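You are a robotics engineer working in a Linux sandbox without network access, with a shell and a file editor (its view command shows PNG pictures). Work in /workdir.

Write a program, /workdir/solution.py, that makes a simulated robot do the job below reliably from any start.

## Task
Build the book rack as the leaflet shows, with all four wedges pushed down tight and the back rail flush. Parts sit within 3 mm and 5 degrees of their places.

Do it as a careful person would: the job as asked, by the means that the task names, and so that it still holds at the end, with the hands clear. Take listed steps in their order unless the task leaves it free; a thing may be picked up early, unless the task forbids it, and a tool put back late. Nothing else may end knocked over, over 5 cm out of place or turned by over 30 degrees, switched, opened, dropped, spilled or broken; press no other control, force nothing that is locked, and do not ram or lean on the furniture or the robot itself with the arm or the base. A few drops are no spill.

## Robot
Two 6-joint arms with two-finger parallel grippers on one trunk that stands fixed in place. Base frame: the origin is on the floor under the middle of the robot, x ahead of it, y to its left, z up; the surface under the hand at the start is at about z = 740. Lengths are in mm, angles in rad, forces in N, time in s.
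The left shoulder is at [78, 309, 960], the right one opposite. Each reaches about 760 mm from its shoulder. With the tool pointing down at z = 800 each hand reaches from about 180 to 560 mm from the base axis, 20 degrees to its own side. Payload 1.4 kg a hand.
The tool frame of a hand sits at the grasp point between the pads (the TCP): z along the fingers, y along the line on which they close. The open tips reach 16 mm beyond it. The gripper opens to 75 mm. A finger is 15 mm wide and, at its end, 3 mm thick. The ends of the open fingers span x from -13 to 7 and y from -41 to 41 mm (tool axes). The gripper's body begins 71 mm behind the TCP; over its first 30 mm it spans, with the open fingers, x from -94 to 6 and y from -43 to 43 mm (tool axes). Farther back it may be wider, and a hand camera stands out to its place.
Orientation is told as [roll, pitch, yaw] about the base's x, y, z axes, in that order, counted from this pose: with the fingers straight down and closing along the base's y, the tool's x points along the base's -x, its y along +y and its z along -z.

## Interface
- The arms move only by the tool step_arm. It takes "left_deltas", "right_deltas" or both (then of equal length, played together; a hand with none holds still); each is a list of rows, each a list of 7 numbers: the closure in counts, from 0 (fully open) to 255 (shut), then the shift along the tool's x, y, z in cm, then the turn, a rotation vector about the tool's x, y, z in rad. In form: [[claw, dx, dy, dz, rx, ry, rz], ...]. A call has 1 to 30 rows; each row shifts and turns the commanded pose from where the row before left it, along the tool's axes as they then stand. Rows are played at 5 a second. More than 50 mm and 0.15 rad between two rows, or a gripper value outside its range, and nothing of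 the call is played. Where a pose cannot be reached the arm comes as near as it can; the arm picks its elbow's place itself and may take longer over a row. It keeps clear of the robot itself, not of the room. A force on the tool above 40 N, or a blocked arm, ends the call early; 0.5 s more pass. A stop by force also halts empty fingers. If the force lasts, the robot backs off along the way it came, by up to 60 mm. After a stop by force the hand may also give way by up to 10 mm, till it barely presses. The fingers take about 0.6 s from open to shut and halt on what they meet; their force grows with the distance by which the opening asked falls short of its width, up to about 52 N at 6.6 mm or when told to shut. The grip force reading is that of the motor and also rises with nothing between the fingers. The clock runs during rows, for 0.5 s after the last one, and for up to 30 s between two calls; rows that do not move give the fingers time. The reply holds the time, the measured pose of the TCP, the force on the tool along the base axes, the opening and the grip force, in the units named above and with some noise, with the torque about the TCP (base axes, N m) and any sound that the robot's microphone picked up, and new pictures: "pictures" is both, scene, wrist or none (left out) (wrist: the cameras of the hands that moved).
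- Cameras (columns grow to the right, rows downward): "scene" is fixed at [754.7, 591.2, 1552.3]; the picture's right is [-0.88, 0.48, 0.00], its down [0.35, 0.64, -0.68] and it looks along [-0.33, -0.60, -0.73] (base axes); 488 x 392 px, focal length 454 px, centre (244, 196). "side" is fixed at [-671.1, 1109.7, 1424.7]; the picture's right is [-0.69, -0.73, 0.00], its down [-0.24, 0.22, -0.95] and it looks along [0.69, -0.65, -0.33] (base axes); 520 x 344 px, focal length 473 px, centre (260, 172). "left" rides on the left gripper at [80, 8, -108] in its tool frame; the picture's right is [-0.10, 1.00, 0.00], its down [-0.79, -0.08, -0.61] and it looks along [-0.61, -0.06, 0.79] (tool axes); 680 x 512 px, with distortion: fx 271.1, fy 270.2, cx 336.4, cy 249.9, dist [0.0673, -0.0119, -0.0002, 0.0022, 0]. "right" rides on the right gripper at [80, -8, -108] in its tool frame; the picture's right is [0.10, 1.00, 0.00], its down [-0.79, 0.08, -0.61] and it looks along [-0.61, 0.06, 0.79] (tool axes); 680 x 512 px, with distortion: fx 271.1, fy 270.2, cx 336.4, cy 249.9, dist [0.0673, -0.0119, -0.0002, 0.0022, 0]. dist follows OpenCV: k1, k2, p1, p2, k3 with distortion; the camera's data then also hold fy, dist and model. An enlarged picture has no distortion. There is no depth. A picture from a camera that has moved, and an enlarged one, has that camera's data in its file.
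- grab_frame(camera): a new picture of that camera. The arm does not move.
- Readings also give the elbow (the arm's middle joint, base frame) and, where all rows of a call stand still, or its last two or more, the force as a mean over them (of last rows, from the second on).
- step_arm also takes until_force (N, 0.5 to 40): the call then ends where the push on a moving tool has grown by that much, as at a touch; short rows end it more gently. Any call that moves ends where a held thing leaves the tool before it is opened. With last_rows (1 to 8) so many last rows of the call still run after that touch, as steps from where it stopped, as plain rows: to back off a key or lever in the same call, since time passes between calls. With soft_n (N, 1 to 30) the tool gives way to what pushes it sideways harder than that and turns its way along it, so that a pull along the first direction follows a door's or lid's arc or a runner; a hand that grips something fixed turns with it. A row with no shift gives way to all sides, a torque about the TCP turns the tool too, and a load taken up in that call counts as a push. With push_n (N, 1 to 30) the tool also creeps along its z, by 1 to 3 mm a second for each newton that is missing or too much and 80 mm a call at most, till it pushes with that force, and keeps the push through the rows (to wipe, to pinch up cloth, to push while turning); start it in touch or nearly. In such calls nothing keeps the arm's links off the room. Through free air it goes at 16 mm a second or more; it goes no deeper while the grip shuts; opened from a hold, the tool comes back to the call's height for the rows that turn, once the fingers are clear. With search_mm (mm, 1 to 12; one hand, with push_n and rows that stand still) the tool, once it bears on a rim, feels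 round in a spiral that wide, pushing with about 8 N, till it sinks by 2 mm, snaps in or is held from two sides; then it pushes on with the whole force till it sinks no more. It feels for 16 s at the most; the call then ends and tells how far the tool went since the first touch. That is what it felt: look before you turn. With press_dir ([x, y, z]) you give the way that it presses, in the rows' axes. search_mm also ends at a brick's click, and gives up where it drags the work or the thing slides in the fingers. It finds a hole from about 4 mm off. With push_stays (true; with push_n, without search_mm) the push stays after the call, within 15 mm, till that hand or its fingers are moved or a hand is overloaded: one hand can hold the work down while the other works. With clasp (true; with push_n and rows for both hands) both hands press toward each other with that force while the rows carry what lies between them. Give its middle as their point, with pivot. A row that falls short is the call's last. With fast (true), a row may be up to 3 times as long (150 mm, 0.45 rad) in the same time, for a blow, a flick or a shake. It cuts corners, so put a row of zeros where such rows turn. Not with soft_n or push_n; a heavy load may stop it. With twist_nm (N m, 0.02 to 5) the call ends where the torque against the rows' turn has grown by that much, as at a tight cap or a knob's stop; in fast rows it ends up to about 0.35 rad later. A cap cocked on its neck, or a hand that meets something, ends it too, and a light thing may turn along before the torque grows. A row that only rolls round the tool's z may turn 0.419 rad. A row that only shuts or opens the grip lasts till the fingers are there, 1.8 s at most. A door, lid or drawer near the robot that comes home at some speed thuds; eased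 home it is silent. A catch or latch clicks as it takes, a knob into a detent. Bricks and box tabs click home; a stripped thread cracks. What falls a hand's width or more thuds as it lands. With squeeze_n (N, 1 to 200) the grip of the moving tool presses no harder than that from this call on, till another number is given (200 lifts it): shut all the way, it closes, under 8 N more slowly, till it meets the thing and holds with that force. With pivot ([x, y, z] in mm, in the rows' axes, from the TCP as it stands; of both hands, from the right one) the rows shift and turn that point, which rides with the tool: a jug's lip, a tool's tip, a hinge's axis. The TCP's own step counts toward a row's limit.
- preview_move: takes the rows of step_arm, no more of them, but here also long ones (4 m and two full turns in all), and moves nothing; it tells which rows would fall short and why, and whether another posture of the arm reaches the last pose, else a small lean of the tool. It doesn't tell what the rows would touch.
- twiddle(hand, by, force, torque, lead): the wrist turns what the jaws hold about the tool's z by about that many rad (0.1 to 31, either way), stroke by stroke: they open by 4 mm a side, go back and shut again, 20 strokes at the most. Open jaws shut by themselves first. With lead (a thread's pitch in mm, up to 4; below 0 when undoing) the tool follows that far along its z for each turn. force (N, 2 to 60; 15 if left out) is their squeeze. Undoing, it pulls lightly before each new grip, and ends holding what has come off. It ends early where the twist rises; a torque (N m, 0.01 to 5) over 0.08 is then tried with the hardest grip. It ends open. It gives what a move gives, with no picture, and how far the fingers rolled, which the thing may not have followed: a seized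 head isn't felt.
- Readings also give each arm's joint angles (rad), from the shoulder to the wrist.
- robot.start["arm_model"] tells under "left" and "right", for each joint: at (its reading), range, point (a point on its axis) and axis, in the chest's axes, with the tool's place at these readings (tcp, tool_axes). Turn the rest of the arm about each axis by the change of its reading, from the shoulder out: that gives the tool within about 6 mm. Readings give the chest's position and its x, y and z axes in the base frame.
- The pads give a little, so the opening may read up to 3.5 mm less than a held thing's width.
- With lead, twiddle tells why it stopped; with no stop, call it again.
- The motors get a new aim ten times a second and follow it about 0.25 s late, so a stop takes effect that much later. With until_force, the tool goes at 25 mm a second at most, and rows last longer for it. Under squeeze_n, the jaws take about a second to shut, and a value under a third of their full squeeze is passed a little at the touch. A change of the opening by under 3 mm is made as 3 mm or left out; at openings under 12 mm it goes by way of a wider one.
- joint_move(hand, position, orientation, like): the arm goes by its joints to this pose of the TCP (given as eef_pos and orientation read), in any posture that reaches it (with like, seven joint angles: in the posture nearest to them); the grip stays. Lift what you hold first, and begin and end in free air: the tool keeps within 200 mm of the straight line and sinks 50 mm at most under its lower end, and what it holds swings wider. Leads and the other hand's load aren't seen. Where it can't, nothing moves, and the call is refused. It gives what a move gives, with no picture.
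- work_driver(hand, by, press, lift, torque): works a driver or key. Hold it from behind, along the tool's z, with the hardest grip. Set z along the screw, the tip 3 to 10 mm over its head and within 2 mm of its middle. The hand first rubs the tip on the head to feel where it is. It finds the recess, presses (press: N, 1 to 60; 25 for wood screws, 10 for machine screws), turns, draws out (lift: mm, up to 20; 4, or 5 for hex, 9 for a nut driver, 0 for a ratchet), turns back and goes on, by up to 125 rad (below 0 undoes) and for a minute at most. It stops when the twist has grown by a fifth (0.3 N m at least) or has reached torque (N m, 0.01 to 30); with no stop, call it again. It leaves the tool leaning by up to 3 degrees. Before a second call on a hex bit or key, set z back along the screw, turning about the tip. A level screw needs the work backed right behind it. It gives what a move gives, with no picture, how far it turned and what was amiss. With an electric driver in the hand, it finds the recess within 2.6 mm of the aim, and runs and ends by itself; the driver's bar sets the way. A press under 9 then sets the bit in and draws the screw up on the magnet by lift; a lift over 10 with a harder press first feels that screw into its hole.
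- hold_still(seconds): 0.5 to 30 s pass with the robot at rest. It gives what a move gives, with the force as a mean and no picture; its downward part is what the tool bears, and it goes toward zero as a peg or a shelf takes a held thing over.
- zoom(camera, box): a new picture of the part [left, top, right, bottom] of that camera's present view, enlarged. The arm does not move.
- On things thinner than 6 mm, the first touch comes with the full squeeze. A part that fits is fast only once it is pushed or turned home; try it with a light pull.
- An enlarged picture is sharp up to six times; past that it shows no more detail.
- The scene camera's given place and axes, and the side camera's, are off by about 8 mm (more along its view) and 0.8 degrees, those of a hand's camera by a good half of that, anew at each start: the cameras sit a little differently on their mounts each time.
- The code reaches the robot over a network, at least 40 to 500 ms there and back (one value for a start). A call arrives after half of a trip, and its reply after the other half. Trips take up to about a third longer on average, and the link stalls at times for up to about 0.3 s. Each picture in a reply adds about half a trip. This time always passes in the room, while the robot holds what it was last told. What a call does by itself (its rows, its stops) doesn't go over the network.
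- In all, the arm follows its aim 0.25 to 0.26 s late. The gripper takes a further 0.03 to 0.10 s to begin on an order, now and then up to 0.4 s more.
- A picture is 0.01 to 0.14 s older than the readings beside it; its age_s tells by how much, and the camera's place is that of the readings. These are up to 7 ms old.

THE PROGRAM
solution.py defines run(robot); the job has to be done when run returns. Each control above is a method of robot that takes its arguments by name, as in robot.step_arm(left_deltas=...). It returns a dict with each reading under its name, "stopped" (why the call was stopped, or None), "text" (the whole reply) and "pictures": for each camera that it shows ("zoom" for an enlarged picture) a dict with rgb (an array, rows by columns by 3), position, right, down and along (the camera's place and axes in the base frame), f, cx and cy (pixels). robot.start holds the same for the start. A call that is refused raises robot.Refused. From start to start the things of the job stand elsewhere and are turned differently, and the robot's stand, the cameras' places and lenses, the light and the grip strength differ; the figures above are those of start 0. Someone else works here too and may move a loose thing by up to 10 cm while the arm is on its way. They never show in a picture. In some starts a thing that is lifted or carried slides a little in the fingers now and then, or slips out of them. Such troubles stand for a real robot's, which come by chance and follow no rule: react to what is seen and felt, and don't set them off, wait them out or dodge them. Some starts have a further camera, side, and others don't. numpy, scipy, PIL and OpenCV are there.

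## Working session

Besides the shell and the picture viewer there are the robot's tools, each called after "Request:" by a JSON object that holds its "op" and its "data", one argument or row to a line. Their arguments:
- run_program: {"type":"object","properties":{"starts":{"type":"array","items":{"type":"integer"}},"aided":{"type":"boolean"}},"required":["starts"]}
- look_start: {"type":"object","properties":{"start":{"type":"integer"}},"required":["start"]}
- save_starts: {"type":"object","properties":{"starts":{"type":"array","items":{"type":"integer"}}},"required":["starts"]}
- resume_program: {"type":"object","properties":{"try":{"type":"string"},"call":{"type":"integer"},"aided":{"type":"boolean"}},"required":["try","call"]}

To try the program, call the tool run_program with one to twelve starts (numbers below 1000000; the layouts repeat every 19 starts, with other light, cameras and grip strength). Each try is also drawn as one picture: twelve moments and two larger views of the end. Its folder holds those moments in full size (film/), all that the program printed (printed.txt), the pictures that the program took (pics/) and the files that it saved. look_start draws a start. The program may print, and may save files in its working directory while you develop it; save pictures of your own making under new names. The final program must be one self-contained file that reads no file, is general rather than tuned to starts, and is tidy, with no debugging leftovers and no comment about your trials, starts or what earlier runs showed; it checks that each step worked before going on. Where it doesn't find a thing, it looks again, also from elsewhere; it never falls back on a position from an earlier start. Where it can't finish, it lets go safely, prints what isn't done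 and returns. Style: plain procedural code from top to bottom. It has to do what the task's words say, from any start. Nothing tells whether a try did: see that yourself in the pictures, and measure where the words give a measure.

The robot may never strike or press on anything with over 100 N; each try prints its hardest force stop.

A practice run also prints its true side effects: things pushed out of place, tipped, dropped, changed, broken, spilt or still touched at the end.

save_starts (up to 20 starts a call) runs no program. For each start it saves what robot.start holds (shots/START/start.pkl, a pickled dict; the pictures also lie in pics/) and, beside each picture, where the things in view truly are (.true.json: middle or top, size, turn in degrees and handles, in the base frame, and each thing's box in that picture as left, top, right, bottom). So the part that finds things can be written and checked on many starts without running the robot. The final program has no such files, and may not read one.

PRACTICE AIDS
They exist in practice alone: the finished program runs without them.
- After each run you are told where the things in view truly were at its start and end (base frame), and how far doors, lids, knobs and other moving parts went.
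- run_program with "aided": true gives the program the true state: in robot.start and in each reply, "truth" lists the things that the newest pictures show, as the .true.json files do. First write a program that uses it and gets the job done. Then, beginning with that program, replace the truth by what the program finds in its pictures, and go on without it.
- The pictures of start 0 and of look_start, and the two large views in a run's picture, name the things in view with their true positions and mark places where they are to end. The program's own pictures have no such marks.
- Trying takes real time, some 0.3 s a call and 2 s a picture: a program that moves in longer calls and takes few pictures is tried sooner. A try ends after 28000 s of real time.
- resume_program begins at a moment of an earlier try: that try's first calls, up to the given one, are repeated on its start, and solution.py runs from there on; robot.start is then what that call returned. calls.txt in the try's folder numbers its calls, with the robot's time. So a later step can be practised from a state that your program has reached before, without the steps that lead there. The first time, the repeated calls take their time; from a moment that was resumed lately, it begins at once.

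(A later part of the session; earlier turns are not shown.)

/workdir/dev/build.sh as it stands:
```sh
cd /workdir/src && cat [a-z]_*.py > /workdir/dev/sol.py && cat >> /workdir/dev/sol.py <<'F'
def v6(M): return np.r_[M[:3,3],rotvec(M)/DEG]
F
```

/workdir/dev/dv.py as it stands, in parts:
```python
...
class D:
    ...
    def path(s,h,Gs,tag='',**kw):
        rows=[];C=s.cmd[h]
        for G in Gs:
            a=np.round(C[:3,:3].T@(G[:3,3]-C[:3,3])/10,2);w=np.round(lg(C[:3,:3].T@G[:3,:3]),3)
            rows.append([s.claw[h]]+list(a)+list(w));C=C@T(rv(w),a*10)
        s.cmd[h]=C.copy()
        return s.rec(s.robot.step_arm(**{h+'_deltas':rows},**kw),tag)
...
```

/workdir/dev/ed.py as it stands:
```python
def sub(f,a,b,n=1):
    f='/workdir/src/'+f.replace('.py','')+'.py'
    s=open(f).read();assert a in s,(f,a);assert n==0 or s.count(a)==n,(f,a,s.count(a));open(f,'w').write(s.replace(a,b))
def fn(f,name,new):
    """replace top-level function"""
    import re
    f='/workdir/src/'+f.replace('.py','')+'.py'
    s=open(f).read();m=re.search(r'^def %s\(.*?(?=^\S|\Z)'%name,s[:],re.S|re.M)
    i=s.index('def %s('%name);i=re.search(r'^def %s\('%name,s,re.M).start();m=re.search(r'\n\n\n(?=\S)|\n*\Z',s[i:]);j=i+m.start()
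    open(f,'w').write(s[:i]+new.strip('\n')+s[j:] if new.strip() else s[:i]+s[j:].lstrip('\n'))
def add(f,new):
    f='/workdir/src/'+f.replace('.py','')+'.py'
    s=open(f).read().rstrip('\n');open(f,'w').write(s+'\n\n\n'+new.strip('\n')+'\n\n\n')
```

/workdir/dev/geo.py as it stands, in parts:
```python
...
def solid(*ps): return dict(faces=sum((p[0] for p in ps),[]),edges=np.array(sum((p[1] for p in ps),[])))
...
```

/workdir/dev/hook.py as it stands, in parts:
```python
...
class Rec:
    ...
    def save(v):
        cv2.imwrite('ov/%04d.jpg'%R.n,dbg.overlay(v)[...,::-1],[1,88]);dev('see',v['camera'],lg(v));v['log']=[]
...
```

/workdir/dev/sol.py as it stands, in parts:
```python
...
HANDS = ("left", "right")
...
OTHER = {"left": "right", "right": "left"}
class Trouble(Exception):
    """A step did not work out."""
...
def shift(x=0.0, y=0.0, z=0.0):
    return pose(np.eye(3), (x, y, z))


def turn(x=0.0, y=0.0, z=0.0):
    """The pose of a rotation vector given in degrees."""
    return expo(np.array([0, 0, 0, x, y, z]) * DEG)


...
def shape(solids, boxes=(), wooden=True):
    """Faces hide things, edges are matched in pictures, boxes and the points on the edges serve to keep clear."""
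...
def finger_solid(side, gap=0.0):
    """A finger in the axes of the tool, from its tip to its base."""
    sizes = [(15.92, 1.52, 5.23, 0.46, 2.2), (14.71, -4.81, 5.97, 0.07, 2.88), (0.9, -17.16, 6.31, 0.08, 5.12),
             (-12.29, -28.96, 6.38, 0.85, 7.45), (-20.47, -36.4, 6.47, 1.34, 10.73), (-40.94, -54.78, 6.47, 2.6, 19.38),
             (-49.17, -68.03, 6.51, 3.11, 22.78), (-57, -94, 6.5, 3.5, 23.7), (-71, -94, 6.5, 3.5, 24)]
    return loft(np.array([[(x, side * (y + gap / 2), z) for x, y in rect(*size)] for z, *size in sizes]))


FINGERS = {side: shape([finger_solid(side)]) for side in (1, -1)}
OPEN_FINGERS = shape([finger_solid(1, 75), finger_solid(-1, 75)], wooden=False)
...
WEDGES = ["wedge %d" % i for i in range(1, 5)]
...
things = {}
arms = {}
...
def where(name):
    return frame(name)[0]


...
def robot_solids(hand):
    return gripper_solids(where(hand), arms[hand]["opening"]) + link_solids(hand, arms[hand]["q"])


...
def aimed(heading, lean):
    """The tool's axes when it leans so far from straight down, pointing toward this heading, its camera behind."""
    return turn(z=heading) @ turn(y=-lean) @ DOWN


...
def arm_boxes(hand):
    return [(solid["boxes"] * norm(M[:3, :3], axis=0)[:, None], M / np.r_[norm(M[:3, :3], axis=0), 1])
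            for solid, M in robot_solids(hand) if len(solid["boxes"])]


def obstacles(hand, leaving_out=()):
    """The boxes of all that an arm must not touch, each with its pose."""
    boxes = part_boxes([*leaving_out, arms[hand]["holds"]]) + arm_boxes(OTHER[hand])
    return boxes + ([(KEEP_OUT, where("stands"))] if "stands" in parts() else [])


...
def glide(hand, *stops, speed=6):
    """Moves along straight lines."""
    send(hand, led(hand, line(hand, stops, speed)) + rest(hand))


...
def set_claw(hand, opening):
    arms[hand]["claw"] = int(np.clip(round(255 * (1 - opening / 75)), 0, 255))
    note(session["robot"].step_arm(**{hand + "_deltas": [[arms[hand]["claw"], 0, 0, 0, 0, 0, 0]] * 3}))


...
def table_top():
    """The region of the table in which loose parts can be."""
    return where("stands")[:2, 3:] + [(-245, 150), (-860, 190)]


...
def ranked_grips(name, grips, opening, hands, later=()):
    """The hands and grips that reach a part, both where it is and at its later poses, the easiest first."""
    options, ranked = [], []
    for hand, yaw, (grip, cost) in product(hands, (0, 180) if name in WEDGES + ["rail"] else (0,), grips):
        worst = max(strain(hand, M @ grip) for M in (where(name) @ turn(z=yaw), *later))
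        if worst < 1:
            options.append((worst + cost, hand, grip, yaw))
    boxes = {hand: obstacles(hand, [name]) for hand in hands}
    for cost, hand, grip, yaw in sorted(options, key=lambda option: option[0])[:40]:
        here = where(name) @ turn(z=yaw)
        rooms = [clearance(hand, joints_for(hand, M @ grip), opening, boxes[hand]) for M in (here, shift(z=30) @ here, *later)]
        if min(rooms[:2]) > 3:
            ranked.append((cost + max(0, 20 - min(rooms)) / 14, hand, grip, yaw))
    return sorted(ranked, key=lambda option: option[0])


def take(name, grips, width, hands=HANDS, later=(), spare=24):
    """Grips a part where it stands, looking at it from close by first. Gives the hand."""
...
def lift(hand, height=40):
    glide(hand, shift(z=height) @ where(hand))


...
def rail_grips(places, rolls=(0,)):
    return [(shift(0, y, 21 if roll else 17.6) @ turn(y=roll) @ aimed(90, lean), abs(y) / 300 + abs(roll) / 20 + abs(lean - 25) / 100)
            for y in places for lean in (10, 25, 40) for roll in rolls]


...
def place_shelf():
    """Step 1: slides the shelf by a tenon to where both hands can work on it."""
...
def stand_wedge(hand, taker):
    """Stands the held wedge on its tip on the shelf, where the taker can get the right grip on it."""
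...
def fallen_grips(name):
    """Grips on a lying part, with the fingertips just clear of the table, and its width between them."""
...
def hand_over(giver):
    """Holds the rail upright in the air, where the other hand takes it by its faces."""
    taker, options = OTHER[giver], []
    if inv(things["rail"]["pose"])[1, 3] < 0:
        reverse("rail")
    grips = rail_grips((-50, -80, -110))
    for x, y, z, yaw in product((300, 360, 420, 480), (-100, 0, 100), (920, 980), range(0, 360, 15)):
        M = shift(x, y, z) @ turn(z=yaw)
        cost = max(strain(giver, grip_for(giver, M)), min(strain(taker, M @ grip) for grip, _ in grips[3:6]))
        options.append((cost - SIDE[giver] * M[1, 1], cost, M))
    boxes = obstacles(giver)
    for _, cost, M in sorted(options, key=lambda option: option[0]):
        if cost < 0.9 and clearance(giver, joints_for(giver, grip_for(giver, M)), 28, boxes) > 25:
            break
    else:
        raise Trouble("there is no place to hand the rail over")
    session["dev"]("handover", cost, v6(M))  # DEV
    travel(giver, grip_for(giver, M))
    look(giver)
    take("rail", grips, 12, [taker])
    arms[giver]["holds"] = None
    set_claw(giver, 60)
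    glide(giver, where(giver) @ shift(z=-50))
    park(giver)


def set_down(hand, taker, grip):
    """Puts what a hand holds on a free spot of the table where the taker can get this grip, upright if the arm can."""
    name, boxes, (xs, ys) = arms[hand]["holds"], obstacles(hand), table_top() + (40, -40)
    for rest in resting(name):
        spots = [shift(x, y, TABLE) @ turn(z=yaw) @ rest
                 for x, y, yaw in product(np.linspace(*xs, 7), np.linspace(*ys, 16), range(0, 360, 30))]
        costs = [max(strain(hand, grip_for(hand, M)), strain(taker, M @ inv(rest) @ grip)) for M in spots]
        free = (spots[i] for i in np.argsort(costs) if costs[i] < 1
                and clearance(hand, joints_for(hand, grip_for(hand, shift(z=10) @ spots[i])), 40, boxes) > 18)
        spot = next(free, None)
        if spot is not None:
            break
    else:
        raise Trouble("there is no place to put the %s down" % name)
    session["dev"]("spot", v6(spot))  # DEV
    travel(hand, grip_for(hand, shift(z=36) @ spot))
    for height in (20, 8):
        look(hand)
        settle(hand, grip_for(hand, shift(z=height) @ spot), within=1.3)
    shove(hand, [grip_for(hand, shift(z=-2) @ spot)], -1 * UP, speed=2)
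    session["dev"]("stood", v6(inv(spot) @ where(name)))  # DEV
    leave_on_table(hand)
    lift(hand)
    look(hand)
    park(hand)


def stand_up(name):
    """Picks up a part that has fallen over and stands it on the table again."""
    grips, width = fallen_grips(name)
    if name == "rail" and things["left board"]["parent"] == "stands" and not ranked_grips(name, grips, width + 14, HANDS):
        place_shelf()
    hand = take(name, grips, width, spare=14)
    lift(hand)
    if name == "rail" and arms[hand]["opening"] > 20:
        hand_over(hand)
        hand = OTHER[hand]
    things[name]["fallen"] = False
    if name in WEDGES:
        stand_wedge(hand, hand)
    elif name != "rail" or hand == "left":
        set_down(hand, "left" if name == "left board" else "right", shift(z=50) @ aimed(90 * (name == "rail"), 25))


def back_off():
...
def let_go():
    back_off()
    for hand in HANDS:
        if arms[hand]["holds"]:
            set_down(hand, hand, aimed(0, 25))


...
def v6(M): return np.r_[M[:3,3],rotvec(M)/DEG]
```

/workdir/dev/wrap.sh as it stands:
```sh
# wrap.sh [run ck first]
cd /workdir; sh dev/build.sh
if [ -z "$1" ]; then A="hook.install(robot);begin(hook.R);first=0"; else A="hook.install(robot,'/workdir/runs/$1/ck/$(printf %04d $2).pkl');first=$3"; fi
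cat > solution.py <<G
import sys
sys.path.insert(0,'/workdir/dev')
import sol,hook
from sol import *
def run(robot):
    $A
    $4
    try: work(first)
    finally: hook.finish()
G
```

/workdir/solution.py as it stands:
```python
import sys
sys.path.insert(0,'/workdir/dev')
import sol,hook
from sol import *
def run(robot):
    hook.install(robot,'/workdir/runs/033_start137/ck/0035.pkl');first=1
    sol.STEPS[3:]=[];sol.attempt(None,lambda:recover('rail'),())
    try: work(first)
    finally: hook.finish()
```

View /workdir/pics/m.png

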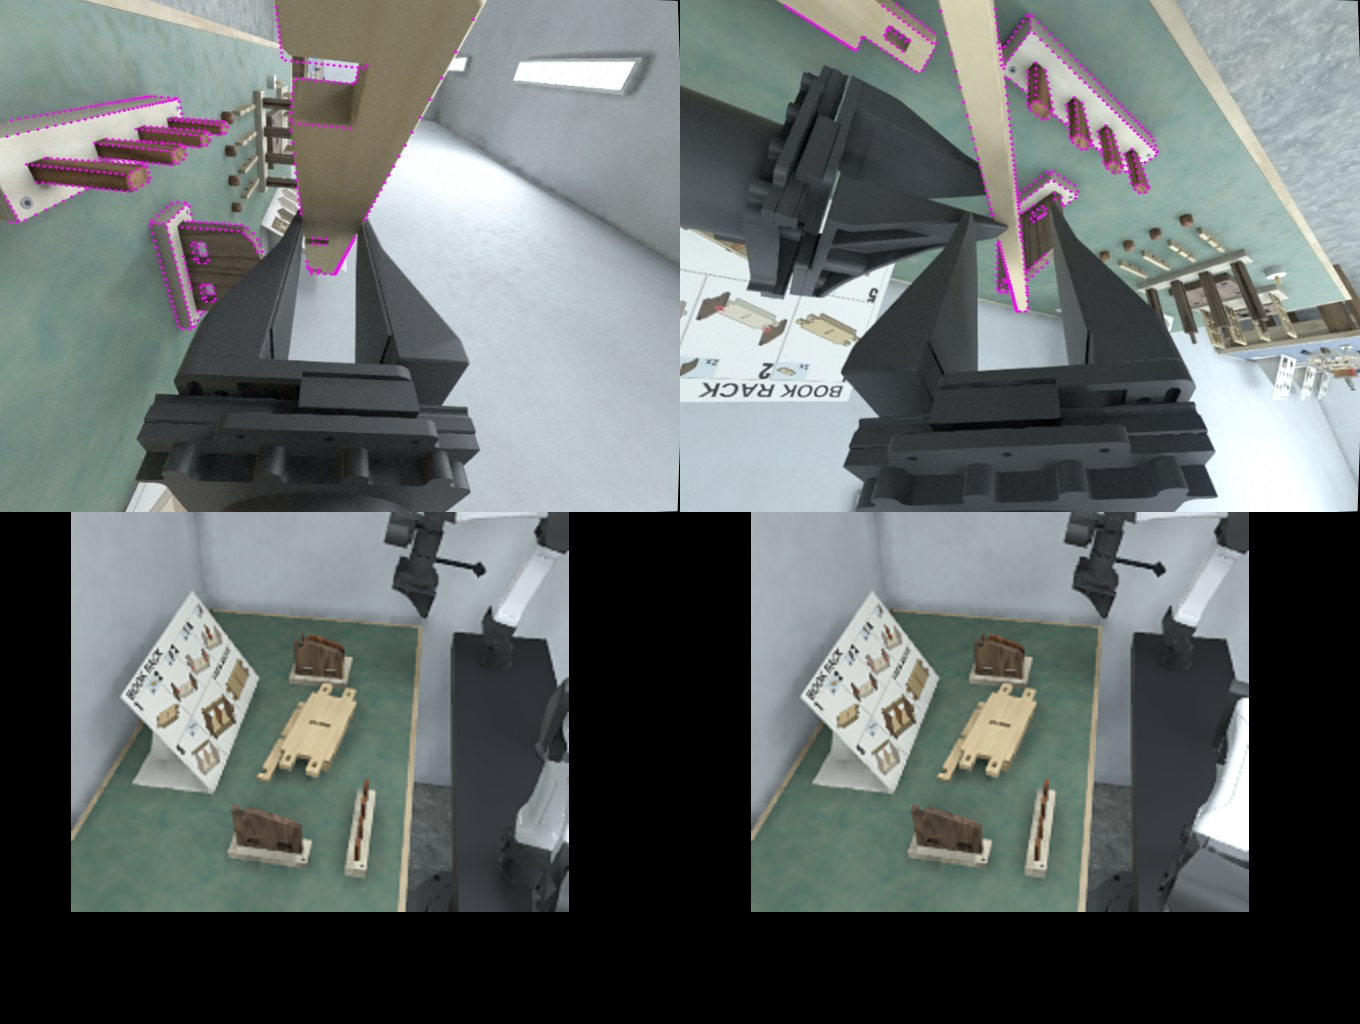

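```bash
cd /workdir; cat > /tmp/e.py <<'E'
import sys;sys.path.insert(0,'/workdir/dev')
from ed import *
sub('a_geo','''FINGERS = {side: shape([finger_solid(side)]) for side in (1, -1)}''','''FINGERS = {side: shape([finger_solid(side)], [(-37, 6, *sorted((0, 11 * side)), -20, 16), (-94, 6, *sorted((0, 24 * side)), -71, -20)])
           for side in (1, -1)}''')
sub('e_motion','''            for solid, M in robot_solids(hand) if len(solid["boxes"])]''','''            for solid, M in robot_solids(hand)]''')
sub('g_hands','''    options, ranked = [], []
    for hand, yaw, (grip, cost) in product(hands, (0, 180) if name in WEDGES + ["rail"] else (0,), grips):''','''    options, ranked = [], []
    either_way = name in ("rail", *WEDGES) and things[name]["parent"] not in HANDS
    for hand, yaw, (grip, cost) in product(hands, (0, 180) if either_way else (0,), grips):''')
sub('i_run','''    if name == "rail" and things["left board"]["parent"] == "stands" and not ranked_grips(name, grips, width + 14, HANDS):''','''    if things[name]["parent"] is None and things["left board"]["parent"] == "stands" and not ranked_grips(name, grips, width + 14, HANDS):''')
E
python3 /tmp/e.py; sh dev/wrap.sh 033_start137 35 1 "sol.STEPS[3:]=[];sol.TRIES=2;sol.attempt(None,lambda:recover('rail'),())"
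```

```text
(no output)
```

Request:
{"op": "resume_program", "data": {
  "try": "033_start137",
  "call": 35
}}

```text
start 137: the program ran to its end; ended at 338 s after 98 calls; force stops 0; side effects: none; picture: runs/035_start137/film.png
truly, at the start (base frame, mm): maple shelf middle [474.0, -95.0, 759.0], turned -99.0 degrees; walnut end board middle [515.0, 255.0, 806.0], turned -90.0 degrees; walnut end board middle [515.0, -315.0, 806.0], turned -90.0 degrees; cherry wedge middle [340.0, 260.0, 782.0], turned -90.0 degrees; cherry wedge middle [340.0, 210.0, 782.0], turned -90.0 degrees; cherry wedge middle [340.0, 160.0, 782.0], turned -90.0 degrees; cherry wedge middle [340.0, 110.0, 782.0], turned -90.0 degrees; cherry divider middle [515.0, -385.0, 793.0], turned -90.0 degrees; notched back rail middle [600.0, -39.0, 754.0], turned 92.0 degrees
truly, at the end (base frame, mm): maple shelf middle [349.0, -122.0, 759.0], turned -90.0 degrees; walnut end board middle [515.0, 255.0, 806.0], turned -90.0 degrees; walnut end board middle [515.0, -315.0, 806.0], turned -90.0 degrees; cherry wedge middle [340.0, 260.0, 782.0], turned -90.0 degrees; cherry wedge middle [340.0, 210.0, 782.0], turned -90.0 degrees; cherry wedge middle [340.0, 160.0, 782.0], turned -90.0 degrees; cherry wedge middle [340.0, 110.0, 782.0], turned -90.0 degrees; cherry divider middle [515.0, -385.0, 793.0], turned -90.0 degrees; notched back rail middle [527.0, 144.0, 754.0], turned 179.0 degrees
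Trouble: there is no place to put the rail down
Trouble: no hand can reach the rail
Trouble: no hand can reach the rail
Not done: clear the rail away, set the shelf in place
calls 133 pics 18 t 337.9 real 321
```

```bash
cd /workdir; grep -v ' settle ' runs/035_start137/dev.txt | sed -n 17,50p | cut -c1-200; ls runs/035_start137/ck
```

```text
76 193 see right camera shelf:291/3/0.95/1 rail:125/1/1.00/3 stands:69/0/0.83/1 leftB:29/0/0.79/2 w1:27/0/0.78/1 w2:20/0/0.62/0 w3:19/0/0.81/1 w4:18/0/0.46/0
78 197 see right camera shelf:248/2/0.77/0 shelf:248/4/0.78/0 rail:139/3/0.98/4 stands:37/0/0.86/2 leftB:28/0/0.92/4 w1:27/0/0.93/1 w2:23/0/0.92/1 w3:20/0/0.98/0 w4:19/0/0.87/1
79 200 grasp error [-2.76 -1.54 -3.36  0.16  0.11  0.14]
80 201 closed 26.6 [-3.05 -1.51 -3.39  0.21  0.1   0.13]
82 204 handover 0.72 [360. 100. 920.   0.   0. 135.]
85 216 see right camera stands:146/5/0.98/4 rail:132/10/0.78/4 rail:132/27/0.88/3 MOVED:0/0/0.00/0 leftB:60/0/1.00/1 w1:60/0/0.99/1 w2:46/0/0.97/1 w3:30/0/0.93/0 w4:25/0/0.90/0
85 216 grip rail 0.84 left 0
89 229 see left camera shelf:116/2/0.92/2 stands:137/1/1.00/26 rail:118/2/0.79/4 rail:118/18/0.86/1 rail:118/18/0.87/1 rightB:85/0/0.88/2 divider:13/0/0.88/1 w4:28/0/0.98/4 w3:25/0/1.00/0 w1:10/0/0.92
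93 238 see left camera shelf:107/2/0.91/4 stands:134/0/1.00/9 rail:131/1/0.93/2 rightB:61/0/0.99/3 w4:35/0/0.99/2 w3:28/0/0.99/0 w2:23/0/0.97/0
94 242 grasp error [-1.69 -0.48  0.5   0.24 -0.12  0.09]
95 243 closed 11.5 [-2.09 -0.37  0.77  0.16 -0.33  0.1 ]
100 257 TROUBLE there is no place to put the rail down
100 257 CHECKPOINT trouble real 198
108 278 see right camera shelf:335/3/0.91/2 stands:143/0/0.96/3 rightB:101/0/0.89/8 divider:19/0/0.90/1 w1:20/0/0.92/0 w2:19/0/0.97/0 w3:19/0/0.97/0 w4:17/0/0.86/0
109 282 TROUBLE no hand can reach the rail
109 282 CHECKPOINT trouble real 236
113 286 see right camera shelf:336/3/0.92/1 stands:143/0/0.96/2 rightB:103/0/0.83/3 divider:17/0/1.00/0 w1:20/0/0.92/0 w2:19/0/0.98/0 w3:19/0/0.98/0 w4:17/0/0.94/0
114 290 TROUBLE no hand can reach the rail
114 290 CHECKPOINT trouble real 251
116 292 spot [518.91 148.46 740.    -0.    -0.   -90.  ]
119 304 see left camera leftB:195/6/0.90/1 stands:144/0/0.97/10 rail:80/4/0.64/3 rail:80/6/1.00/6 MOVED:0/0/0.00/0
123 313 see left camera leftB:170/6/0.87/1 stands:140/0/0.95/5 rail:93/1/0.96/0
127 324 stood [ 3.28  2.92  1.18  0.97 -0.28 -0.33]
131 328 see left camera leftB:194/6/0.88/1 stands:139/0/0.98/6 rail:129/14/1.00/0
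0100.pkl
0109.pkl
0114.pkl
```

```bash
cd /workdir; cat > /tmp/e.py <<'E'
import sys;sys.path.insert(0,'/workdir/dev')
from ed import *
fn('i_run','stand_up','''def stand_up(name):
    """Picks up a part that has fallen over and brings it upright. The shelf is moved first if it is in the way."""
    grips, width = fallen_grips(name)
    if things[name]["parent"] is None and things["left board"]["parent"] == "stands" and not ranked_grips(name, grips, width + 14, HANDS):
        place_shelf()
    hand = take(name, grips, width, spare=14)
    lift(hand)
    if name == "rail":
        while hand == "left" or arms[hand]["opening"] > 20:
            hand_over(hand)
            hand = OTHER[hand]
    elif name in WEDGES:
        stand_wedge(hand, "left" if name in WEDGES[:2] else "right")
    else:
        set_down(hand, "left" if name == "left board" else "right")
    things[name]["fallen"] = False
''')
sub('i_run','''    grips = rail_grips((-50, -80, -110))
''','''    grips = rail_grips((-100,))[1:]
''')
sub('i_run','''for grip, _ in grips[3:6]))''','''for grip, _ in grips))''')
sub('i_run','''def set_down(hand, taker, grip):
    """Puts what a hand holds on a free spot of the table where the taker can get this grip, upright if the arm can."""
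    name, boxes, (xs, ys) = arms[hand]["holds"], obstacles(hand), table_top() + (40, -40)
''','''def set_down(hand, taker):
    """Puts what a hand holds on a free spot of the table within the taker's reach, upright if the arm can."""
    name, boxes, (xs, ys) = arms[hand]["holds"], obstacles(hand), table_top() + (40, -40)
    grip = shift(z=60) @ aimed(0, 25)
''')
sub('i_run','''set_down(hand, hand, aimed(0, 25))''','''set_down(hand, hand)''')
E
python3 /tmp/e.py; cat > dev/drop.py <<'E'
"""practice only: lets a carried part fall at a random point of its way"""
import sol,hook,numpy as np
from sol import *
def arm(plan,seed,tilt=True):
    """plan: {name: [which long move of the part, counted over the run]}"""
    dice=np.random.default_rng(seed);count={};tr=sol.travel;snd=sol.send
    def travel(hand,goal):
        name=arms[hand]['holds']
        if name in plan and not things[name]['fallen']:
            count[name]=count.get(name,0)+1
            if count[name] in plan[name]:
                def cut(h,c):
                    sol.send=snd
                    k=max(2,int(len(c)*dice.uniform(.1,.75)));snd(h,c[:k]+c[k-1:k]*2)
                    if tilt:
                        arms[h]['aim']=arms[h]['q'];M=where(name)
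                        glide(h,shift(z=10)@M@(turn(y=25*dice.choice([-1,1])) if name=='rail' else turn(x=10*dice.choice([-1,1])))@inv(M)@where(h))
                    hook.dev('DROP',name,hook.v6(where(name)))
                    set_claw(h,70);set_claw(h,0);arms[h]['aim']=arms[h]['q']
                    raise Trouble('dropped '+name)
                sol.send=cut
        try: tr(hand,goal)
        finally: sol.send=snd
    sol.travel=travel
E
sh dev/wrap.sh "" "" "" "import drop;s=int(abs(sum(robot.start['left_eef_pos']))*10)+int(abs(robot.start['right_eef_pos'][0])*10);P=[{'rail':[1],'right board':[1]},{'left board':[1],'wedge 4':[1]},{'rail':[1],'left board':[1]},{'right board':[1],'wedge 3':[1]}][s%4];print(P);drop.arm(P,s);sol.STEPS[7 if 'rail' not in P else 5:]=[];sol.TRIES=3"; cat solution.py
```

```text
import sys
sys.path.insert(0,'/workdir/dev')
import sol,hook
from sol import *
def run(robot):
    hook.install(robot);begin(hook.R);first=0
    import drop;s=int(abs(sum(robot.start['left_eef_pos']))*10)+int(abs(robot.start['right_eef_pos'][0])*10);P=[{'rail':[1],'right board':[1]},{'left board':[1],'wedge 4':[1]},{'rail':[1],'left board':[1]},{'right board':[1],'wedge 3':[1]}][s%4];print(P);drop.arm(P,s);sol.STEPS[7 if 'rail' not in P else 5:]=[];sol.TRIES=3
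    try: work(first)
    finally: hook.finish()
```

Request:
{"op": "run_program", "data": {
  "starts": [121,122,123,124,129,130,131,138]
}}

```text
start 121: the program ran to its end; ended at 215 s after 76 calls; force stops 0; side effects: rack rail is still touched; picture: runs/036_start121/film.png
truly, at the start (base frame, mm): maple shelf middle [532.0, 233.0, 759.0], turned 109.0 degrees; walnut end board middle [515.0, 455.0, 806.0], turned -90.0 degrees; walnut end board middle [515.0, -115.0, 806.0], turned -90.0 degrees; cherry wedge middle [340.0, 460.0, 782.0], turned -90.0 degrees; cherry wedge middle [340.0, 410.0, 782.0], turned -90.0 degrees; cherry wedge middle [340.0, 360.0, 782.0], turned -90.0 degrees; cherry wedge middle [340.0, 310.0, 782.0], turned -90.0 degrees; cherry divider middle [515.0, -185.0, 793.0], turned -90.0 degrees; notched back rail middle [339.0, -31.0, 754.0], turned 110.0 degrees; cherry cap middle [370.0, 690.0, 749.0], turned -90.0 degrees; cherry cap middle [425.0, 690.0, 749.0], turned -90.0 degrees; cherry cap middle [480.0, 690.0, 749.0], turned -90.0 degrees
truly, at the end (base frame, mm): maple shelf middle [532.0, 233.0, 759.0], turned 109.0 degrees; walnut end board middle [515.0, 455.0, 806.0], turned -90.0 degrees; walnut end board middle [515.0, -115.0, 806.0], turned -90.0 degrees; cherry wedge middle [340.0, 460.0, 782.0], turned -90.0 degrees; cherry wedge middle [340.0, 410.0, 782.0], turned -90.0 degrees; cherry wedge middle [340.0, 360.0, 782.0], turned -90.0 degrees; cherry wedge middle [340.0, 310.0, 782.0], turned -90.0 degrees; cherry divider middle [515.0, -185.0, 793.0], turned -90.0 degrees; notched back rail middle [255.0, -305.0, 1000.0], turned 5.0 degrees; cherry cap middle [370.0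, 690.0, 749.0], turned -90.0 degrees; cherry cap middle [425.0, 690.0, 749.0], turned -90.0 degrees
{'rail': [1], 'left board': [1]}
Trouble: dropped rail
Trouble: the right hand has no clear way
Trouble: the right hand has met something
Trouble: the right hand has met something
Trouble: the right hand has met something
Trouble: the right hand has met something
Not done: clear the rail away, set the shelf in place, fit the left end board, fit the right end board
calls 76 pics 17 t 214.8 real 237

start 122: the program ran to its end; ended at 227 s after 84 calls; force stops 0; side effects: none; picture: runs/036_start122/film.png
truly, at the start (base frame, mm): maple shelf middle [538.0, -49.0, 759.0], turned -88.0 degrees; walnut end board middle [565.0, 255.0, 806.0], turned -90.0 degrees; walnut end board middle [565.0, -315.0, 806.0], turned -90.0 degrees; cherry wedge middle [390.0, 260.0, 782.0], turned -90.0 degrees; cherry wedge middle [390.0, 210.0, 782.0], turned -90.0 degrees; cherry wedge middle [390.0, 160.0, 782.0], turned -90.0 degrees; cherry wedge middle [390.0, 110.0, 782.0], turned -90.0 degrees; cherry divider middle [565.0, -385.0, 793.0], turned -90.0 degrees; notched back rail middle [353.0, -102.0, 754.0], turned -114.0 degrees; cherry cap middle [420.0, 490.0, 749.0], turned -90.0 degrees; cherry cap middle [475.0, 490.0, 749.0], turned -90.0 degrees; notched strip middle [420.0, 600.0, 748.0], turned -90.0 degrees; notched strip middle [475.0, 600.0, 748.0], turned -90.0 degrees; cherry cap middle [530.0, 490.0, 749.0], turned -90.0 degrees; grooved post middle [420.0, 730.0, 826.0], turned -180.0 degrees; notched strip middle [530.0, 600.0, 748.0], turned -90.0 degrees
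truly, at the end (base frame, mm): maple shelf middle [538.0, -49.0, 759.0], turned -88.0 degrees; walnut end board middle [565.0, 255.0, 806.0], turned -90.0 degrees; walnut end board middle [565.0, -315.0, 806.0], turned -90.0 degrees; cherry wedge middle [390.0, 260.0, 782.0], turned -90.0 degrees; cherry wedge middle [390.0, 210.0, 782.0], turned -90.0 degrees; cherry wedge middle [390.0, 160.0, 782.0], turned -90.0 degrees; cherry wedge middle [390.0, 110.0, 782.0], turned -90.0 degrees; cherry divider middle [565.0, -378.0, 794.0], turned -90.0 degrees; notched back rail middle [485.0, -470.0, 746.0], turned -179.0 degrees
{'rail': [1], 'left board': [1]}
Trouble: dropped rail
Trouble: the rail is not where it was
Trouble: the rail is not where it was
Not done: clear the rail away, set the shelf in place, fit the left end board, fit the right end board
calls 84 pics 23 t 226.6 real 247

start 123: the program ran to its end; ended at 748 s after 186 calls; force stops 0; side effects: none; picture: runs/036_start123/film.png
truly, at the start (base frame, mm): maple shelf middle [565.0, 182.0, 759.0], turned 134.0 degrees; walnut end board middle [565.0, 355.0, 806.0], turned -90.0 degrees; walnut end board middle [565.0, -215.0, 806.0], turned -90.0 degrees; cherry wedge middle [390.0, 360.0, 782.0], turned -90.0 degrees; cherry wedge middle [390.0, 310.0, 782.0], turned -90.0 degrees; cherry wedge middle [390.0, 260.0, 782.0], turned -90.0 degrees; cherry wedge middle [390.0, 210.0, 782.0], turned -90.0 degrees; cherry divider middle [565.0, -285.0, 793.0], turned -90.0 degrees; notched back rail middle [404.0, -173.0, 754.0], turned 78.0 degrees; cherry cap middle [420.0, 590.0, 749.0], turned -90.0 degrees; cherry cap middle [475.0, 590.0, 749.0], turned -90.0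 degrees; notched strip middle [420.0, 700.0, 748.0], turned -90.0 degrees; cherry cap middle [530.0, 590.0, 749.0], turned -90.0 degrees; notched strip middle [475.0, 700.0, 748.0], turned -90.0 degrees; grooved post middle [420.0, 830.0, 826.0], turned 180.0 degrees; cherry cap middle [585.0, 590.0, 749.0], turned -90.0 degrees
truly, at the end (base frame, mm): maple shelf middle [402.0, -22.0, 759.0], turned 90.0 degrees; walnut end board middle [407.0, 188.0, 795.0], turned -60.0 degrees; walnut end board middle [565.0, -215.0, 806.0], turned -90.0 degrees; cherry wedge middle [390.0, 360.0, 782.0], turned -90.0 degrees; cherry wedge middle [390.0, 310.0, 782.0], turned -90.0 degrees; cherry wedge middle [390.0, 260.0, 782.0], turned -90.0 degrees; cherry wedge middle [389.0, 212.0, 782.0], turned -90.0 degrees; cherry divider middle [565.0, -285.0, 793.0], turned -90.0 degrees; notched back rail middle [466.0, -375.0, 754.0], turned 0.0 degrees
{'left board': [1], 'wedge 4': [1]}
Trouble: the shelf is not where it was
Trouble: dropped left board
Trouble: the left board was not found
Trouble: the left board was not found
Not done: fit the left end board, fit the right end board, fit the right back wedge, fit the right front wedge
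calls 186 pics 63 t 748.3 real 925

start 124: the program ran to its end; ended at 294 s after 111 calls; force stops 0; side effects: none; picture: runs/036_start124/film.png
truly, at the start (base frame, mm): maple shelf middle [563.0, -43.0, 759.0], turned -55.0 degrees; walnut end board middle [565.0, 305.0, 806.0], turned -90.0 degrees; walnut end board middle [565.0, -265.0, 806.0], turned -90.0 degrees; cherry wedge middle [390.0, 310.0, 782.0], turned -90.0 degrees; cherry wedge middle [390.0, 260.0, 782.0], turned -90.0 degrees; cherry wedge middle [390.0, 210.0, 782.0], turned -90.0 degrees; cherry wedge middle [390.0, 160.0, 782.0], turned -90.0 degrees; cherry divider middle [565.0, -335.0, 793.0], turned -90.0 degrees; notched back rail middle [357.0, -125.0, 754.0], turned -102.0 degrees
truly, at the end (base frame, mm): maple shelf middle [402.0, -72.0, 759.0], turned -90.0 degrees; walnut end board middle [565.0, 305.0, 806.0], turned -90.0 degrees; walnut end board middle [565.0, -255.0, 806.0], turned -90.0 degrees; cherry wedge middle [390.0, 310.0, 782.0], turned -90.0 degrees; cherry wedge middle [390.0, 260.0, 782.0], turned -90.0 degrees; cherry wedge middle [390.0, 210.0, 782.0], turned -90.0 degrees; cherry wedge middle [390.0, 160.0, 782.0], turned -90.0 degrees; cherry divider middle [566.0, -342.0, 794.0], turned -90.0 degrees; notched back rail middle [446.0, -341.0, 768.0], turned -153.0 degrees; cherry cap middle [420.0, 540.0, 749.0], turned -90.0 degrees; grooved post middle [420.0, 780.0, 826.0], turned -180.0 degrees; cherry cap middle [475.0, 540.0, 749.0], turned -90.0 degrees
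{'rail': [1], 'right board': [1]}
Trouble: dropped rail
Trouble: no hand can reach the rail
Trouble: no hand can reach the rail
Not done: clear the rail away, set the shelf in place, fit the left end board, fit the right end board
calls 111 pics 34 t 293.6 real 325

start 129: the program ran to its end; ended at 364 s after 123 calls; force stops 0; side effects: none; picture: runs/036_start129/film.png
truly, at the start (base frame, mm): maple shelf middle [465.0, 176.0, 759.0], turned 87.0 degrees; walnut end board middle [515.0, 355.0, 806.0], turned -90.0 degrees; walnut end board middle [515.0, -215.0, 806.0], turned -90.0 degrees; cherry wedge middle [340.0, 360.0, 782.0], turned -90.0 degrees; cherry wedge middle [340.0, 310.0, 782.0], turned -90.0 degrees; cherry wedge middle [340.0, 260.0, 782.0], turned -90.0 degrees; cherry wedge middle [340.0, 210.0, 782.0], turned -90.0 degrees; cherry divider middle [515.0, -285.0, 793.0], turned -90.0 degrees; notched back rail middle [333.0, -169.0, 754.0], turned 107.0 degrees; book rack leaflet middle [696.0, 104.0, 873.0], turned -83.0 degrees; cherry cap middle [370.0, 590.0, 749.0], turned -90.0 degrees
truly, at the end (base frame, mm): maple shelf middle [465.0, 176.0, 759.0], turned 87.0 degrees; walnut end board middle [515.0, 355.0, 806.0], turned -90.0 degrees; walnut end board middle [515.0, -215.0, 806.0], turned -90.0 degrees; cherry wedge middle [340.0, 360.0, 782.0], turned -90.0 degrees; cherry wedge middle [340.0, 310.0, 782.0], turned -90.0 degrees; cherry wedge middle [340.0, 260.0, 782.0], turned -90.0 degrees; cherry wedge middle [340.0, 210.0, 782.0], turned -90.0 degrees; cherry divider middle [515.0, -285.0, 793.0], turned -90.0 degrees; notched back rail middle [313.0, 56.0, 754.0], turned 121.0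 degrees; cherry cap middle [370.0, 590.0, 749.0], turned -90.0 degrees; notched strip middle [370.0, 700.0, 748.0], turned -90.0 degrees; grooved post middle [370.0, 830.0, 826.0], turned -180.0 degrees; cherry cap middle [425.0, 590.0, 749.0], turned -90.0 degrees; notched strip middle [425.0, 700.0, 748.0], turned -90.0 degrees; grooved post middle [435.0, 830.0, 826.0], turned 90.0 degrees; cherry cap middle [480.0, 590.0, 749.0], turned -90.0 degrees
{'rail': [1], 'right board': [1]}
Trouble: dropped rail
Trouble: the right hand was stopped: row 26 (row 26: the arm would meet the robot's body; short by 12.0 mm and 0.0 rad)
Trouble: the right hand was stopped: row 23 (row 23: the arm would meet the robot's body; short by 13.0 mm and 0.0 rad)
Not done: clear the rail away, set the shelf in place, fit the left end board, fit the right end board
calls 123 pics 31 t 364.3 real 446

start 130: the program ran to its end; ended at 620 s after 170 calls; force stops 0; side effects: none; picture: runs/036_start130/film.png
truly, at the start (base frame, mm): maple shelf middle [544.0, -61.0, 759.0], turned 108.0 degrees; walnut end board middle [515.0, 255.0, 806.0], turned -90.0 degrees; walnut end board middle [515.0, -315.0, 806.0], turned -90.0 degrees; cherry wedge middle [340.0, 260.0, 782.0], turned -90.0 degrees; cherry wedge middle [340.0, 210.0, 782.0], turned -90.0 degrees; cherry wedge middle [340.0, 160.0, 782.0], turned -90.0 degrees; cherry wedge middle [340.0, 110.0, 782.0], turned -90.0 degrees; cherry divider middle [515.0, -385.0, 793.0], turned -90.0 degrees; notched back rail middle [315.0, -62.0, 754.0], turned -74.0 degrees; cherry cap middle [370.0, 490.0, 749.0], turned -90.0 degrees
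truly, at the end (base frame, mm): maple shelf middle [350.0, -120.0, 759.0], turned 90.0 degrees; walnut end board middle [556.0, 216.0, 763.0], turned 90.0 degrees; walnut end board middle [515.0, -315.0, 806.0], turned -90.0 degrees; cherry wedge middle [340.0, 260.0, 782.0], turned -90.0 degrees; cherry wedge middle [340.0, 210.0, 782.0], turned -90.0 degrees; cherry wedge middle [340.0, 160.0, 782.0], turned -90.0 degrees; cherry wedge middle [340.0, 110.0, 782.0], turned -90.0 degrees; cherry divider middle [515.0, -385.0, 793.0], turned -90.0 degrees; notched back rail middle [423.0, -476.0, 754.0], turned -180.0 degrees; grooved post middle [370.0, 730.0, 826.0], turned 180.0 degrees; notched strip middle [370.0, 600.0, 748.0], turned -90.0 degrees; cherry cap middle [370.0, 490.0, 749.0], turned -90.0 degrees; grooved post middle [435.0, 730.0, 826.0], turned 90.0 degrees; notched strip middle [425.0, 600.0, 748.0], turned -90.0 degrees; cherry cap middle [425.0, 490.0, 749.0], turned -90.0 degrees; notched strip middle [480.0, 600.0, 748.0], turned -90.0 degrees
{'left board': [1], 'wedge 4': [1]}
Trouble: dropped left board
Trouble: the left board was not found
Trouble: the left board was not found
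Not done: fit the left end board, fit the right end board, fit the right back wedge, fit the right front wedge
calls 170 pics 58 t 620.2 real 802

start 131: the program ran to its end; ended at 400 s after 160 calls; force stops 0; side effects: none; picture: runs/036_start131/film.png
truly, at the start (base frame, mm): maple shelf middle [569.0, 79.0, 759.0], turned 134.0 degrees; walnut end board middle [565.0, 305.0, 806.0], turned -90.0 degrees; walnut end board middle [565.0, -265.0, 806.0], turned -90.0 degrees; cherry wedge middle [390.0, 310.0, 782.0], turned -90.0 degrees; cherry wedge middle [390.0, 260.0, 782.0], turned -90.0 degrees; cherry wedge middle [390.0, 210.0, 782.0], turned -90.0 degrees; cherry wedge middle [390.0, 160.0, 782.0], turned -90.0 degrees; cherry divider middle [565.0, -335.0, 793.0], turned -90.0 degrees; notched back rail middle [355.0, -90.0, 754.0], turned -97.0 degrees; cherry cap middle [420.0, 540.0, 749.0], turned -90.0 degrees; cherry cap middle [475.0, 540.0, 749.0], turned -90.0 degrees; notched strip middle [420.0, 650.0, 748.0], turned -90.0 degrees; notched strip middle [475.0, 650.0, 748.0], turned -90.0 degrees; cherry cap middle [530.0, 540.0, 749.0], turned -90.0 degrees; grooved post middle [420.0, 780.0, 826.0], turned 180.0 degrees; cherry cap middle [585.0, 540.0, 749.0], turned -90.0 degrees
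truly, at the end (base frame, mm): maple shelf middle [402.0, -74.0, 759.0], turned 90.0 degrees; walnut end board middle [402.0, 44.0, 800.0], turned -90.0 degrees; walnut end board middle [299.0, -312.0, 792.0], turned -83.0 degrees; cherry wedge middle [390.0, 310.0, 782.0], turned -90.0 degrees; cherry wedge middle [390.0, 260.0, 782.0], turned -90.0 degrees; cherry wedge middle [390.0, 210.0, 782.0], turned -90.0 degrees; cherry wedge middle [390.0, 160.0, 782.0], turned -90.0 degrees; cherry divider middle [565.0, -335.0, 793.0], turned -90.0 degrees; notched back rail middle [474.0, -425.0, 754.0], turned -179.0 degrees
{'right board': [1], 'wedge 3': [1]}
Trouble: dropped right board
Trouble: the right board is not where it was
Trouble: the right board is not where it was
Trouble: the right hand was stopped: stopped in row 12 (right hand): the held thing left the tool; the commanded pose is now the measured one
Not done: fit the right end board, fit the right back wedge, fit the right front wedge
calls 160 pics 37 t 400.4 real 510

start 138: the program ran to its end; ended at 267 s after 95 calls; force stops 0; side effects: none; picture: runs/036_start138/film.png
truly, at the start (base frame, mm): maple shelf middle [525.0, 115.0, 759.0], turned 72.0 degrees; walnut end board middle [565.0, 305.0, 806.0], turned -90.0 degrees; walnut end board middle [565.0, -265.0, 806.0], turned -90.0 degrees; cherry wedge middle [390.0, 310.0, 782.0], turned -90.0 degrees; cherry wedge middle [390.0, 260.0, 782.0], turned -90.0 degrees; cherry wedge middle [390.0, 210.0, 782.0], turned -90.0 degrees; cherry wedge middle [390.0, 160.0, 782.0], turned -90.0 degrees; cherry divider middle [565.0, -335.0, 793.0], turned -90.0 degrees; notched back rail middle [393.0, -200.0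, 754.0], turned 57.0 degrees; cherry cap middle [420.0, 540.0, 749.0], turned -90.0 degrees; cherry cap middle [475.0, 540.0, 749.0], turned -90.0 degrees; cherry cap middle [530.0, 540.0, 749.0], turned -90.0 degrees
truly, at the end (base frame, mm): maple shelf middle [525.0, 115.0, 759.0], turned 72.0 degrees; walnut end board middle [565.0, 305.0, 806.0], turned -90.0 degrees; walnut end board middle [565.0, -265.0, 806.0], turned -90.0 degrees; cherry wedge middle [390.0, 310.0, 782.0], turned -90.0 degrees; cherry wedge middle [390.0, 260.0, 782.0], turned -90.0 degrees; cherry wedge middle [390.0, 210.0, 782.0], turned -90.0 degrees; cherry wedge middle [390.0, 160.0, 782.0], turned -90.0 degrees; cherry divider middle [565.0, -335.0, 793.0], turned -90.0 degrees; notched back rail middle [371.0, -316.0, 746.0], turned -60.0 degrees
{'rail': [1], 'left board': [1]}
Trouble: dropped rail
Trouble: there is no place to hand the rail over
Trouble: there is no place to hand the rail over
Not done: clear the rail away, set the shelf in place, fit the left end board, fit the right end board
calls 95 pics 25 t 266.5 real 300
```

```bash
cd /workdir; python3 - <<'E'
from PIL import Image
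import glob
W=Image.new('RGB',(4*500,2*400))
for i,r in enumerate(sorted(glob.glob('runs/036_*'))):
    im=Image.open(sorted(glob.glob(r+'/film/*.png'))[-1]).convert('RGB');w,h=im.size
    W.paste(im.crop((70,0,570,400)),((i%4)*500,(i//4)*400))
W.save('pics/m.png')
E
for r in 121 122 124 138; do echo == $r; awk '/DROP/{f=1} f' runs/036_start$r/dev.txt | grep -v ' settle \|CHECK' | sed 's/ \(shelf\|stands\|leftB\|rightB\|divider\|w[1-4]\):[^ ]*//g' | cut -c1-150 | head -22; done
```

```text
== 121
30 88 DROP rail [ 405.44 -252.89  928.71   14.55   21.77  -76.35]
31 90 SOUND heard thud
32 92 TROUBLE dropped rail
38 105 see left camera
41 117 see right camera rail:139/9/0.00/0 rail:139/11/0.04/34 rail:139/23/0.09/24
45 132 see left camera rail:133/9/0.04/29 rail:133/11/0.10/44 rail:133/25/0.00/0
50 151 see left camera rail:89/10/0.00/0 rail:89/12/0.06/41 rail:89/26/0.13/25
53 160 see scene camera
53 160 see scene camera rail:119/2/1.00/0 rail:119/2/1.00/0
53 160 grip rail 1.42 right 0
56 169 see right camera rail:120/1/0.95/11
59 176 see right camera rail:133/1/0.93/2
60 180 grasp error [ 0.78  1.07 -0.87 -0.    0.25  0.  ]
61 182 closed 27.2 [ 0.83  0.87 -0.88  0.11  0.24  0.  ]
63 186 handover 0 [ 480.  100.  980.   -0.   -0. -165.]
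63 186 TROUBLE the right hand has no clear way
67 200 TROUBLE the right hand has met something
70 205 TROUBLE the right hand has met something
73 210 TROUBLE the right hand has met something
76 215 TROUBLE the right hand has met something
== 122
34 88 DROP rail [ 469.95 -403.54  931.95   17.15   20.41  -78.56]
36 91 TROUBLE dropped rail
42 103 see right camera rail:57/10/0.04/31 rail:57/12/0.06/27 rail:57/28/0.11/29
45 111 see right camera rail:132/8/0.02/0 rail:132/10/0.06/20 rail:132/22/0.66/46 MOVED:0/0/0.00/0
48 120 see right camera rail:79/2/0.73/23 rail:79/6/0.77/12 rail:79/23/0.74/8
49 126 grip rail 0.69 right 0
52 133 see right camera rail:171/1/0.00/0 rail:171/8/0.96/3 MOVED:0/0/0.00/0
54 136 see right camera rail:193/2/0.58/1 rail:193/11/0.58/1 rail:193/42/0.58/1
54 136 TROUBLE the rail is not where it was
61 154 see right camera
64 163 see right camera rail:128/1/0.01/1 rail:128/6/0.53/25 rail:128/21/0.50/13
68 177 see left camera rail:141/1/0.06/2 rail:141/6/0.56/22 rail:141/22/0.53/10
73 195 see left camera rail:83/1/0.96/1
75 204 grip rail 0.72 right 0
78 211 see right camera rail:172/1/0.72/2 rail:172/8/0.73/1 rail:172/31/0.73/1
80 215 see right camera rail:193/1/0.58/1 rail:193/11/0.58/1 rail:193/42/0.58/1
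80 215 TROUBLE the rail is not where it was
== 124
35 94 DROP rail [ 464.93 -359.35  928.02  -16.26  -20.92  -71.08]
37 97 TROUBLE dropped rail
43 108 see right camera
46 117 see right camera rail:148/8/0.00/0 rail:148/9/0.00/0 rail:148/20/0.00/0
49 124 see right camera rail:127/9/0.00/0 rail:127/11/0.05/33 rail:127/23/0.23/26
53 138 see left camera rail:148/8/0.08/37 rail:148/9/0.07/28 rail:148/20/0.54/36
58 155 see left camera rail:131/9/0.03/33 rail:131/11/0.08/26 rail:131/24/0.09/15
61 165 see scene camera
61 165 see scene camera rail:107/2/0.35/0 rail:104/3/0.20/0 rail:61/3/0.26/1 rail:64/3/0.17/0
63 168 see right camera
63 168 see right camera rail:19/3/0.49/0 rail:10/2/0.46/0 rail:33/3/0.33/0 rail:36/3/0.41/0
65 174 see right camera
65 174 see right camera rail:83/3/0.32/0 rail:45/3/0.28/0 rail:101/3/0.49/1 rail:82/3/0.20/0 rail:22/3/0.56/0
67 180 see scene camera
67 180 see scene camera rail:104/3/0.21/0 rail:54/3/0.19/1 rail:107/2/0.35/0 rail:64/3/0.17/1
68 180 see scene camera
68 180 see scene camera rail:54/3/0.23/0 rail:104/3/0.21/0 rail:107/2/0.35/0 rail:62/3/0.19/1
69 180 see scene camera
69 180 see scene camera rail:20/1/0.37/1 rail:31/1/0.50/1 rail:31/1/0.35/0 rail:14/1/0.35/0 rail:23/1/0.33/0 rail:36/1/0.43/0
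71 187 see right camera
71 187 see right camera rail:18/2/0.62/0 rail:24/3/0.76/0 rail:14/2/0.68/0 rail:30/2/0.40/0 rail:12/2/0.55/0 rail:24/3/0.67/0
73 193 see right camera
== 138
36 104 DROP rail [ 471.76 -433.    915.46   19.71   19.3   -88.45]
37 106 SOUND heard thud
38 108 TROUBLE dropped rail
44 121 see left camera rail:99/7/0.00/1 rail:99/8/0.00/1 rail:99/16/0.04/21
47 131 see right camera rail:146/8/0.00/0 rail:146/10/0.00/0 rail:146/22/0.05/46
50 139 see right camera rail:82/8/0.00/0 rail:82/10/0.00/0 rail:82/22/0.00/0
54 153 see left camera rail:159/8/0.04/14 rail:159/9/0.04/10 rail:159/18/0.05/12
59 172 see left camera rail:145/8/0.00/0 rail:145/9/0.06/24 rail:145/22/0.00/0
62 182 see scene camera
62 182 see scene camera rail:149/3/1.00/1 rail:149/3/1.00/1
62 182 grip rail 0.98 right 0
65 191 see right camera rail:123/2/1.00/15
67 194 see right camera rail:135/2/0.96/7
68 197 grasp error [ 0.84  0.32 -1.79  0.04  0.22  0.18]
69 198 closed 27.0 [ 0.69  0.23 -1.8   0.04  0.22  0.18]
71 202 TROUBLE there is no place to hand the rail over
77 220 see left camera
79 230 TROUBLE there is no place to hand the rail over
82 234 spot [ 362.54 -323.94  746.    -23.51   87.75   23.51]
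84 241 see right camera rail:169/14/0.87/0
87 247 see right camera rail:177/1/0.87/0
90 255 stood [ 1.06  0.56 -4.36 -0.03  0.82  0.02]
```

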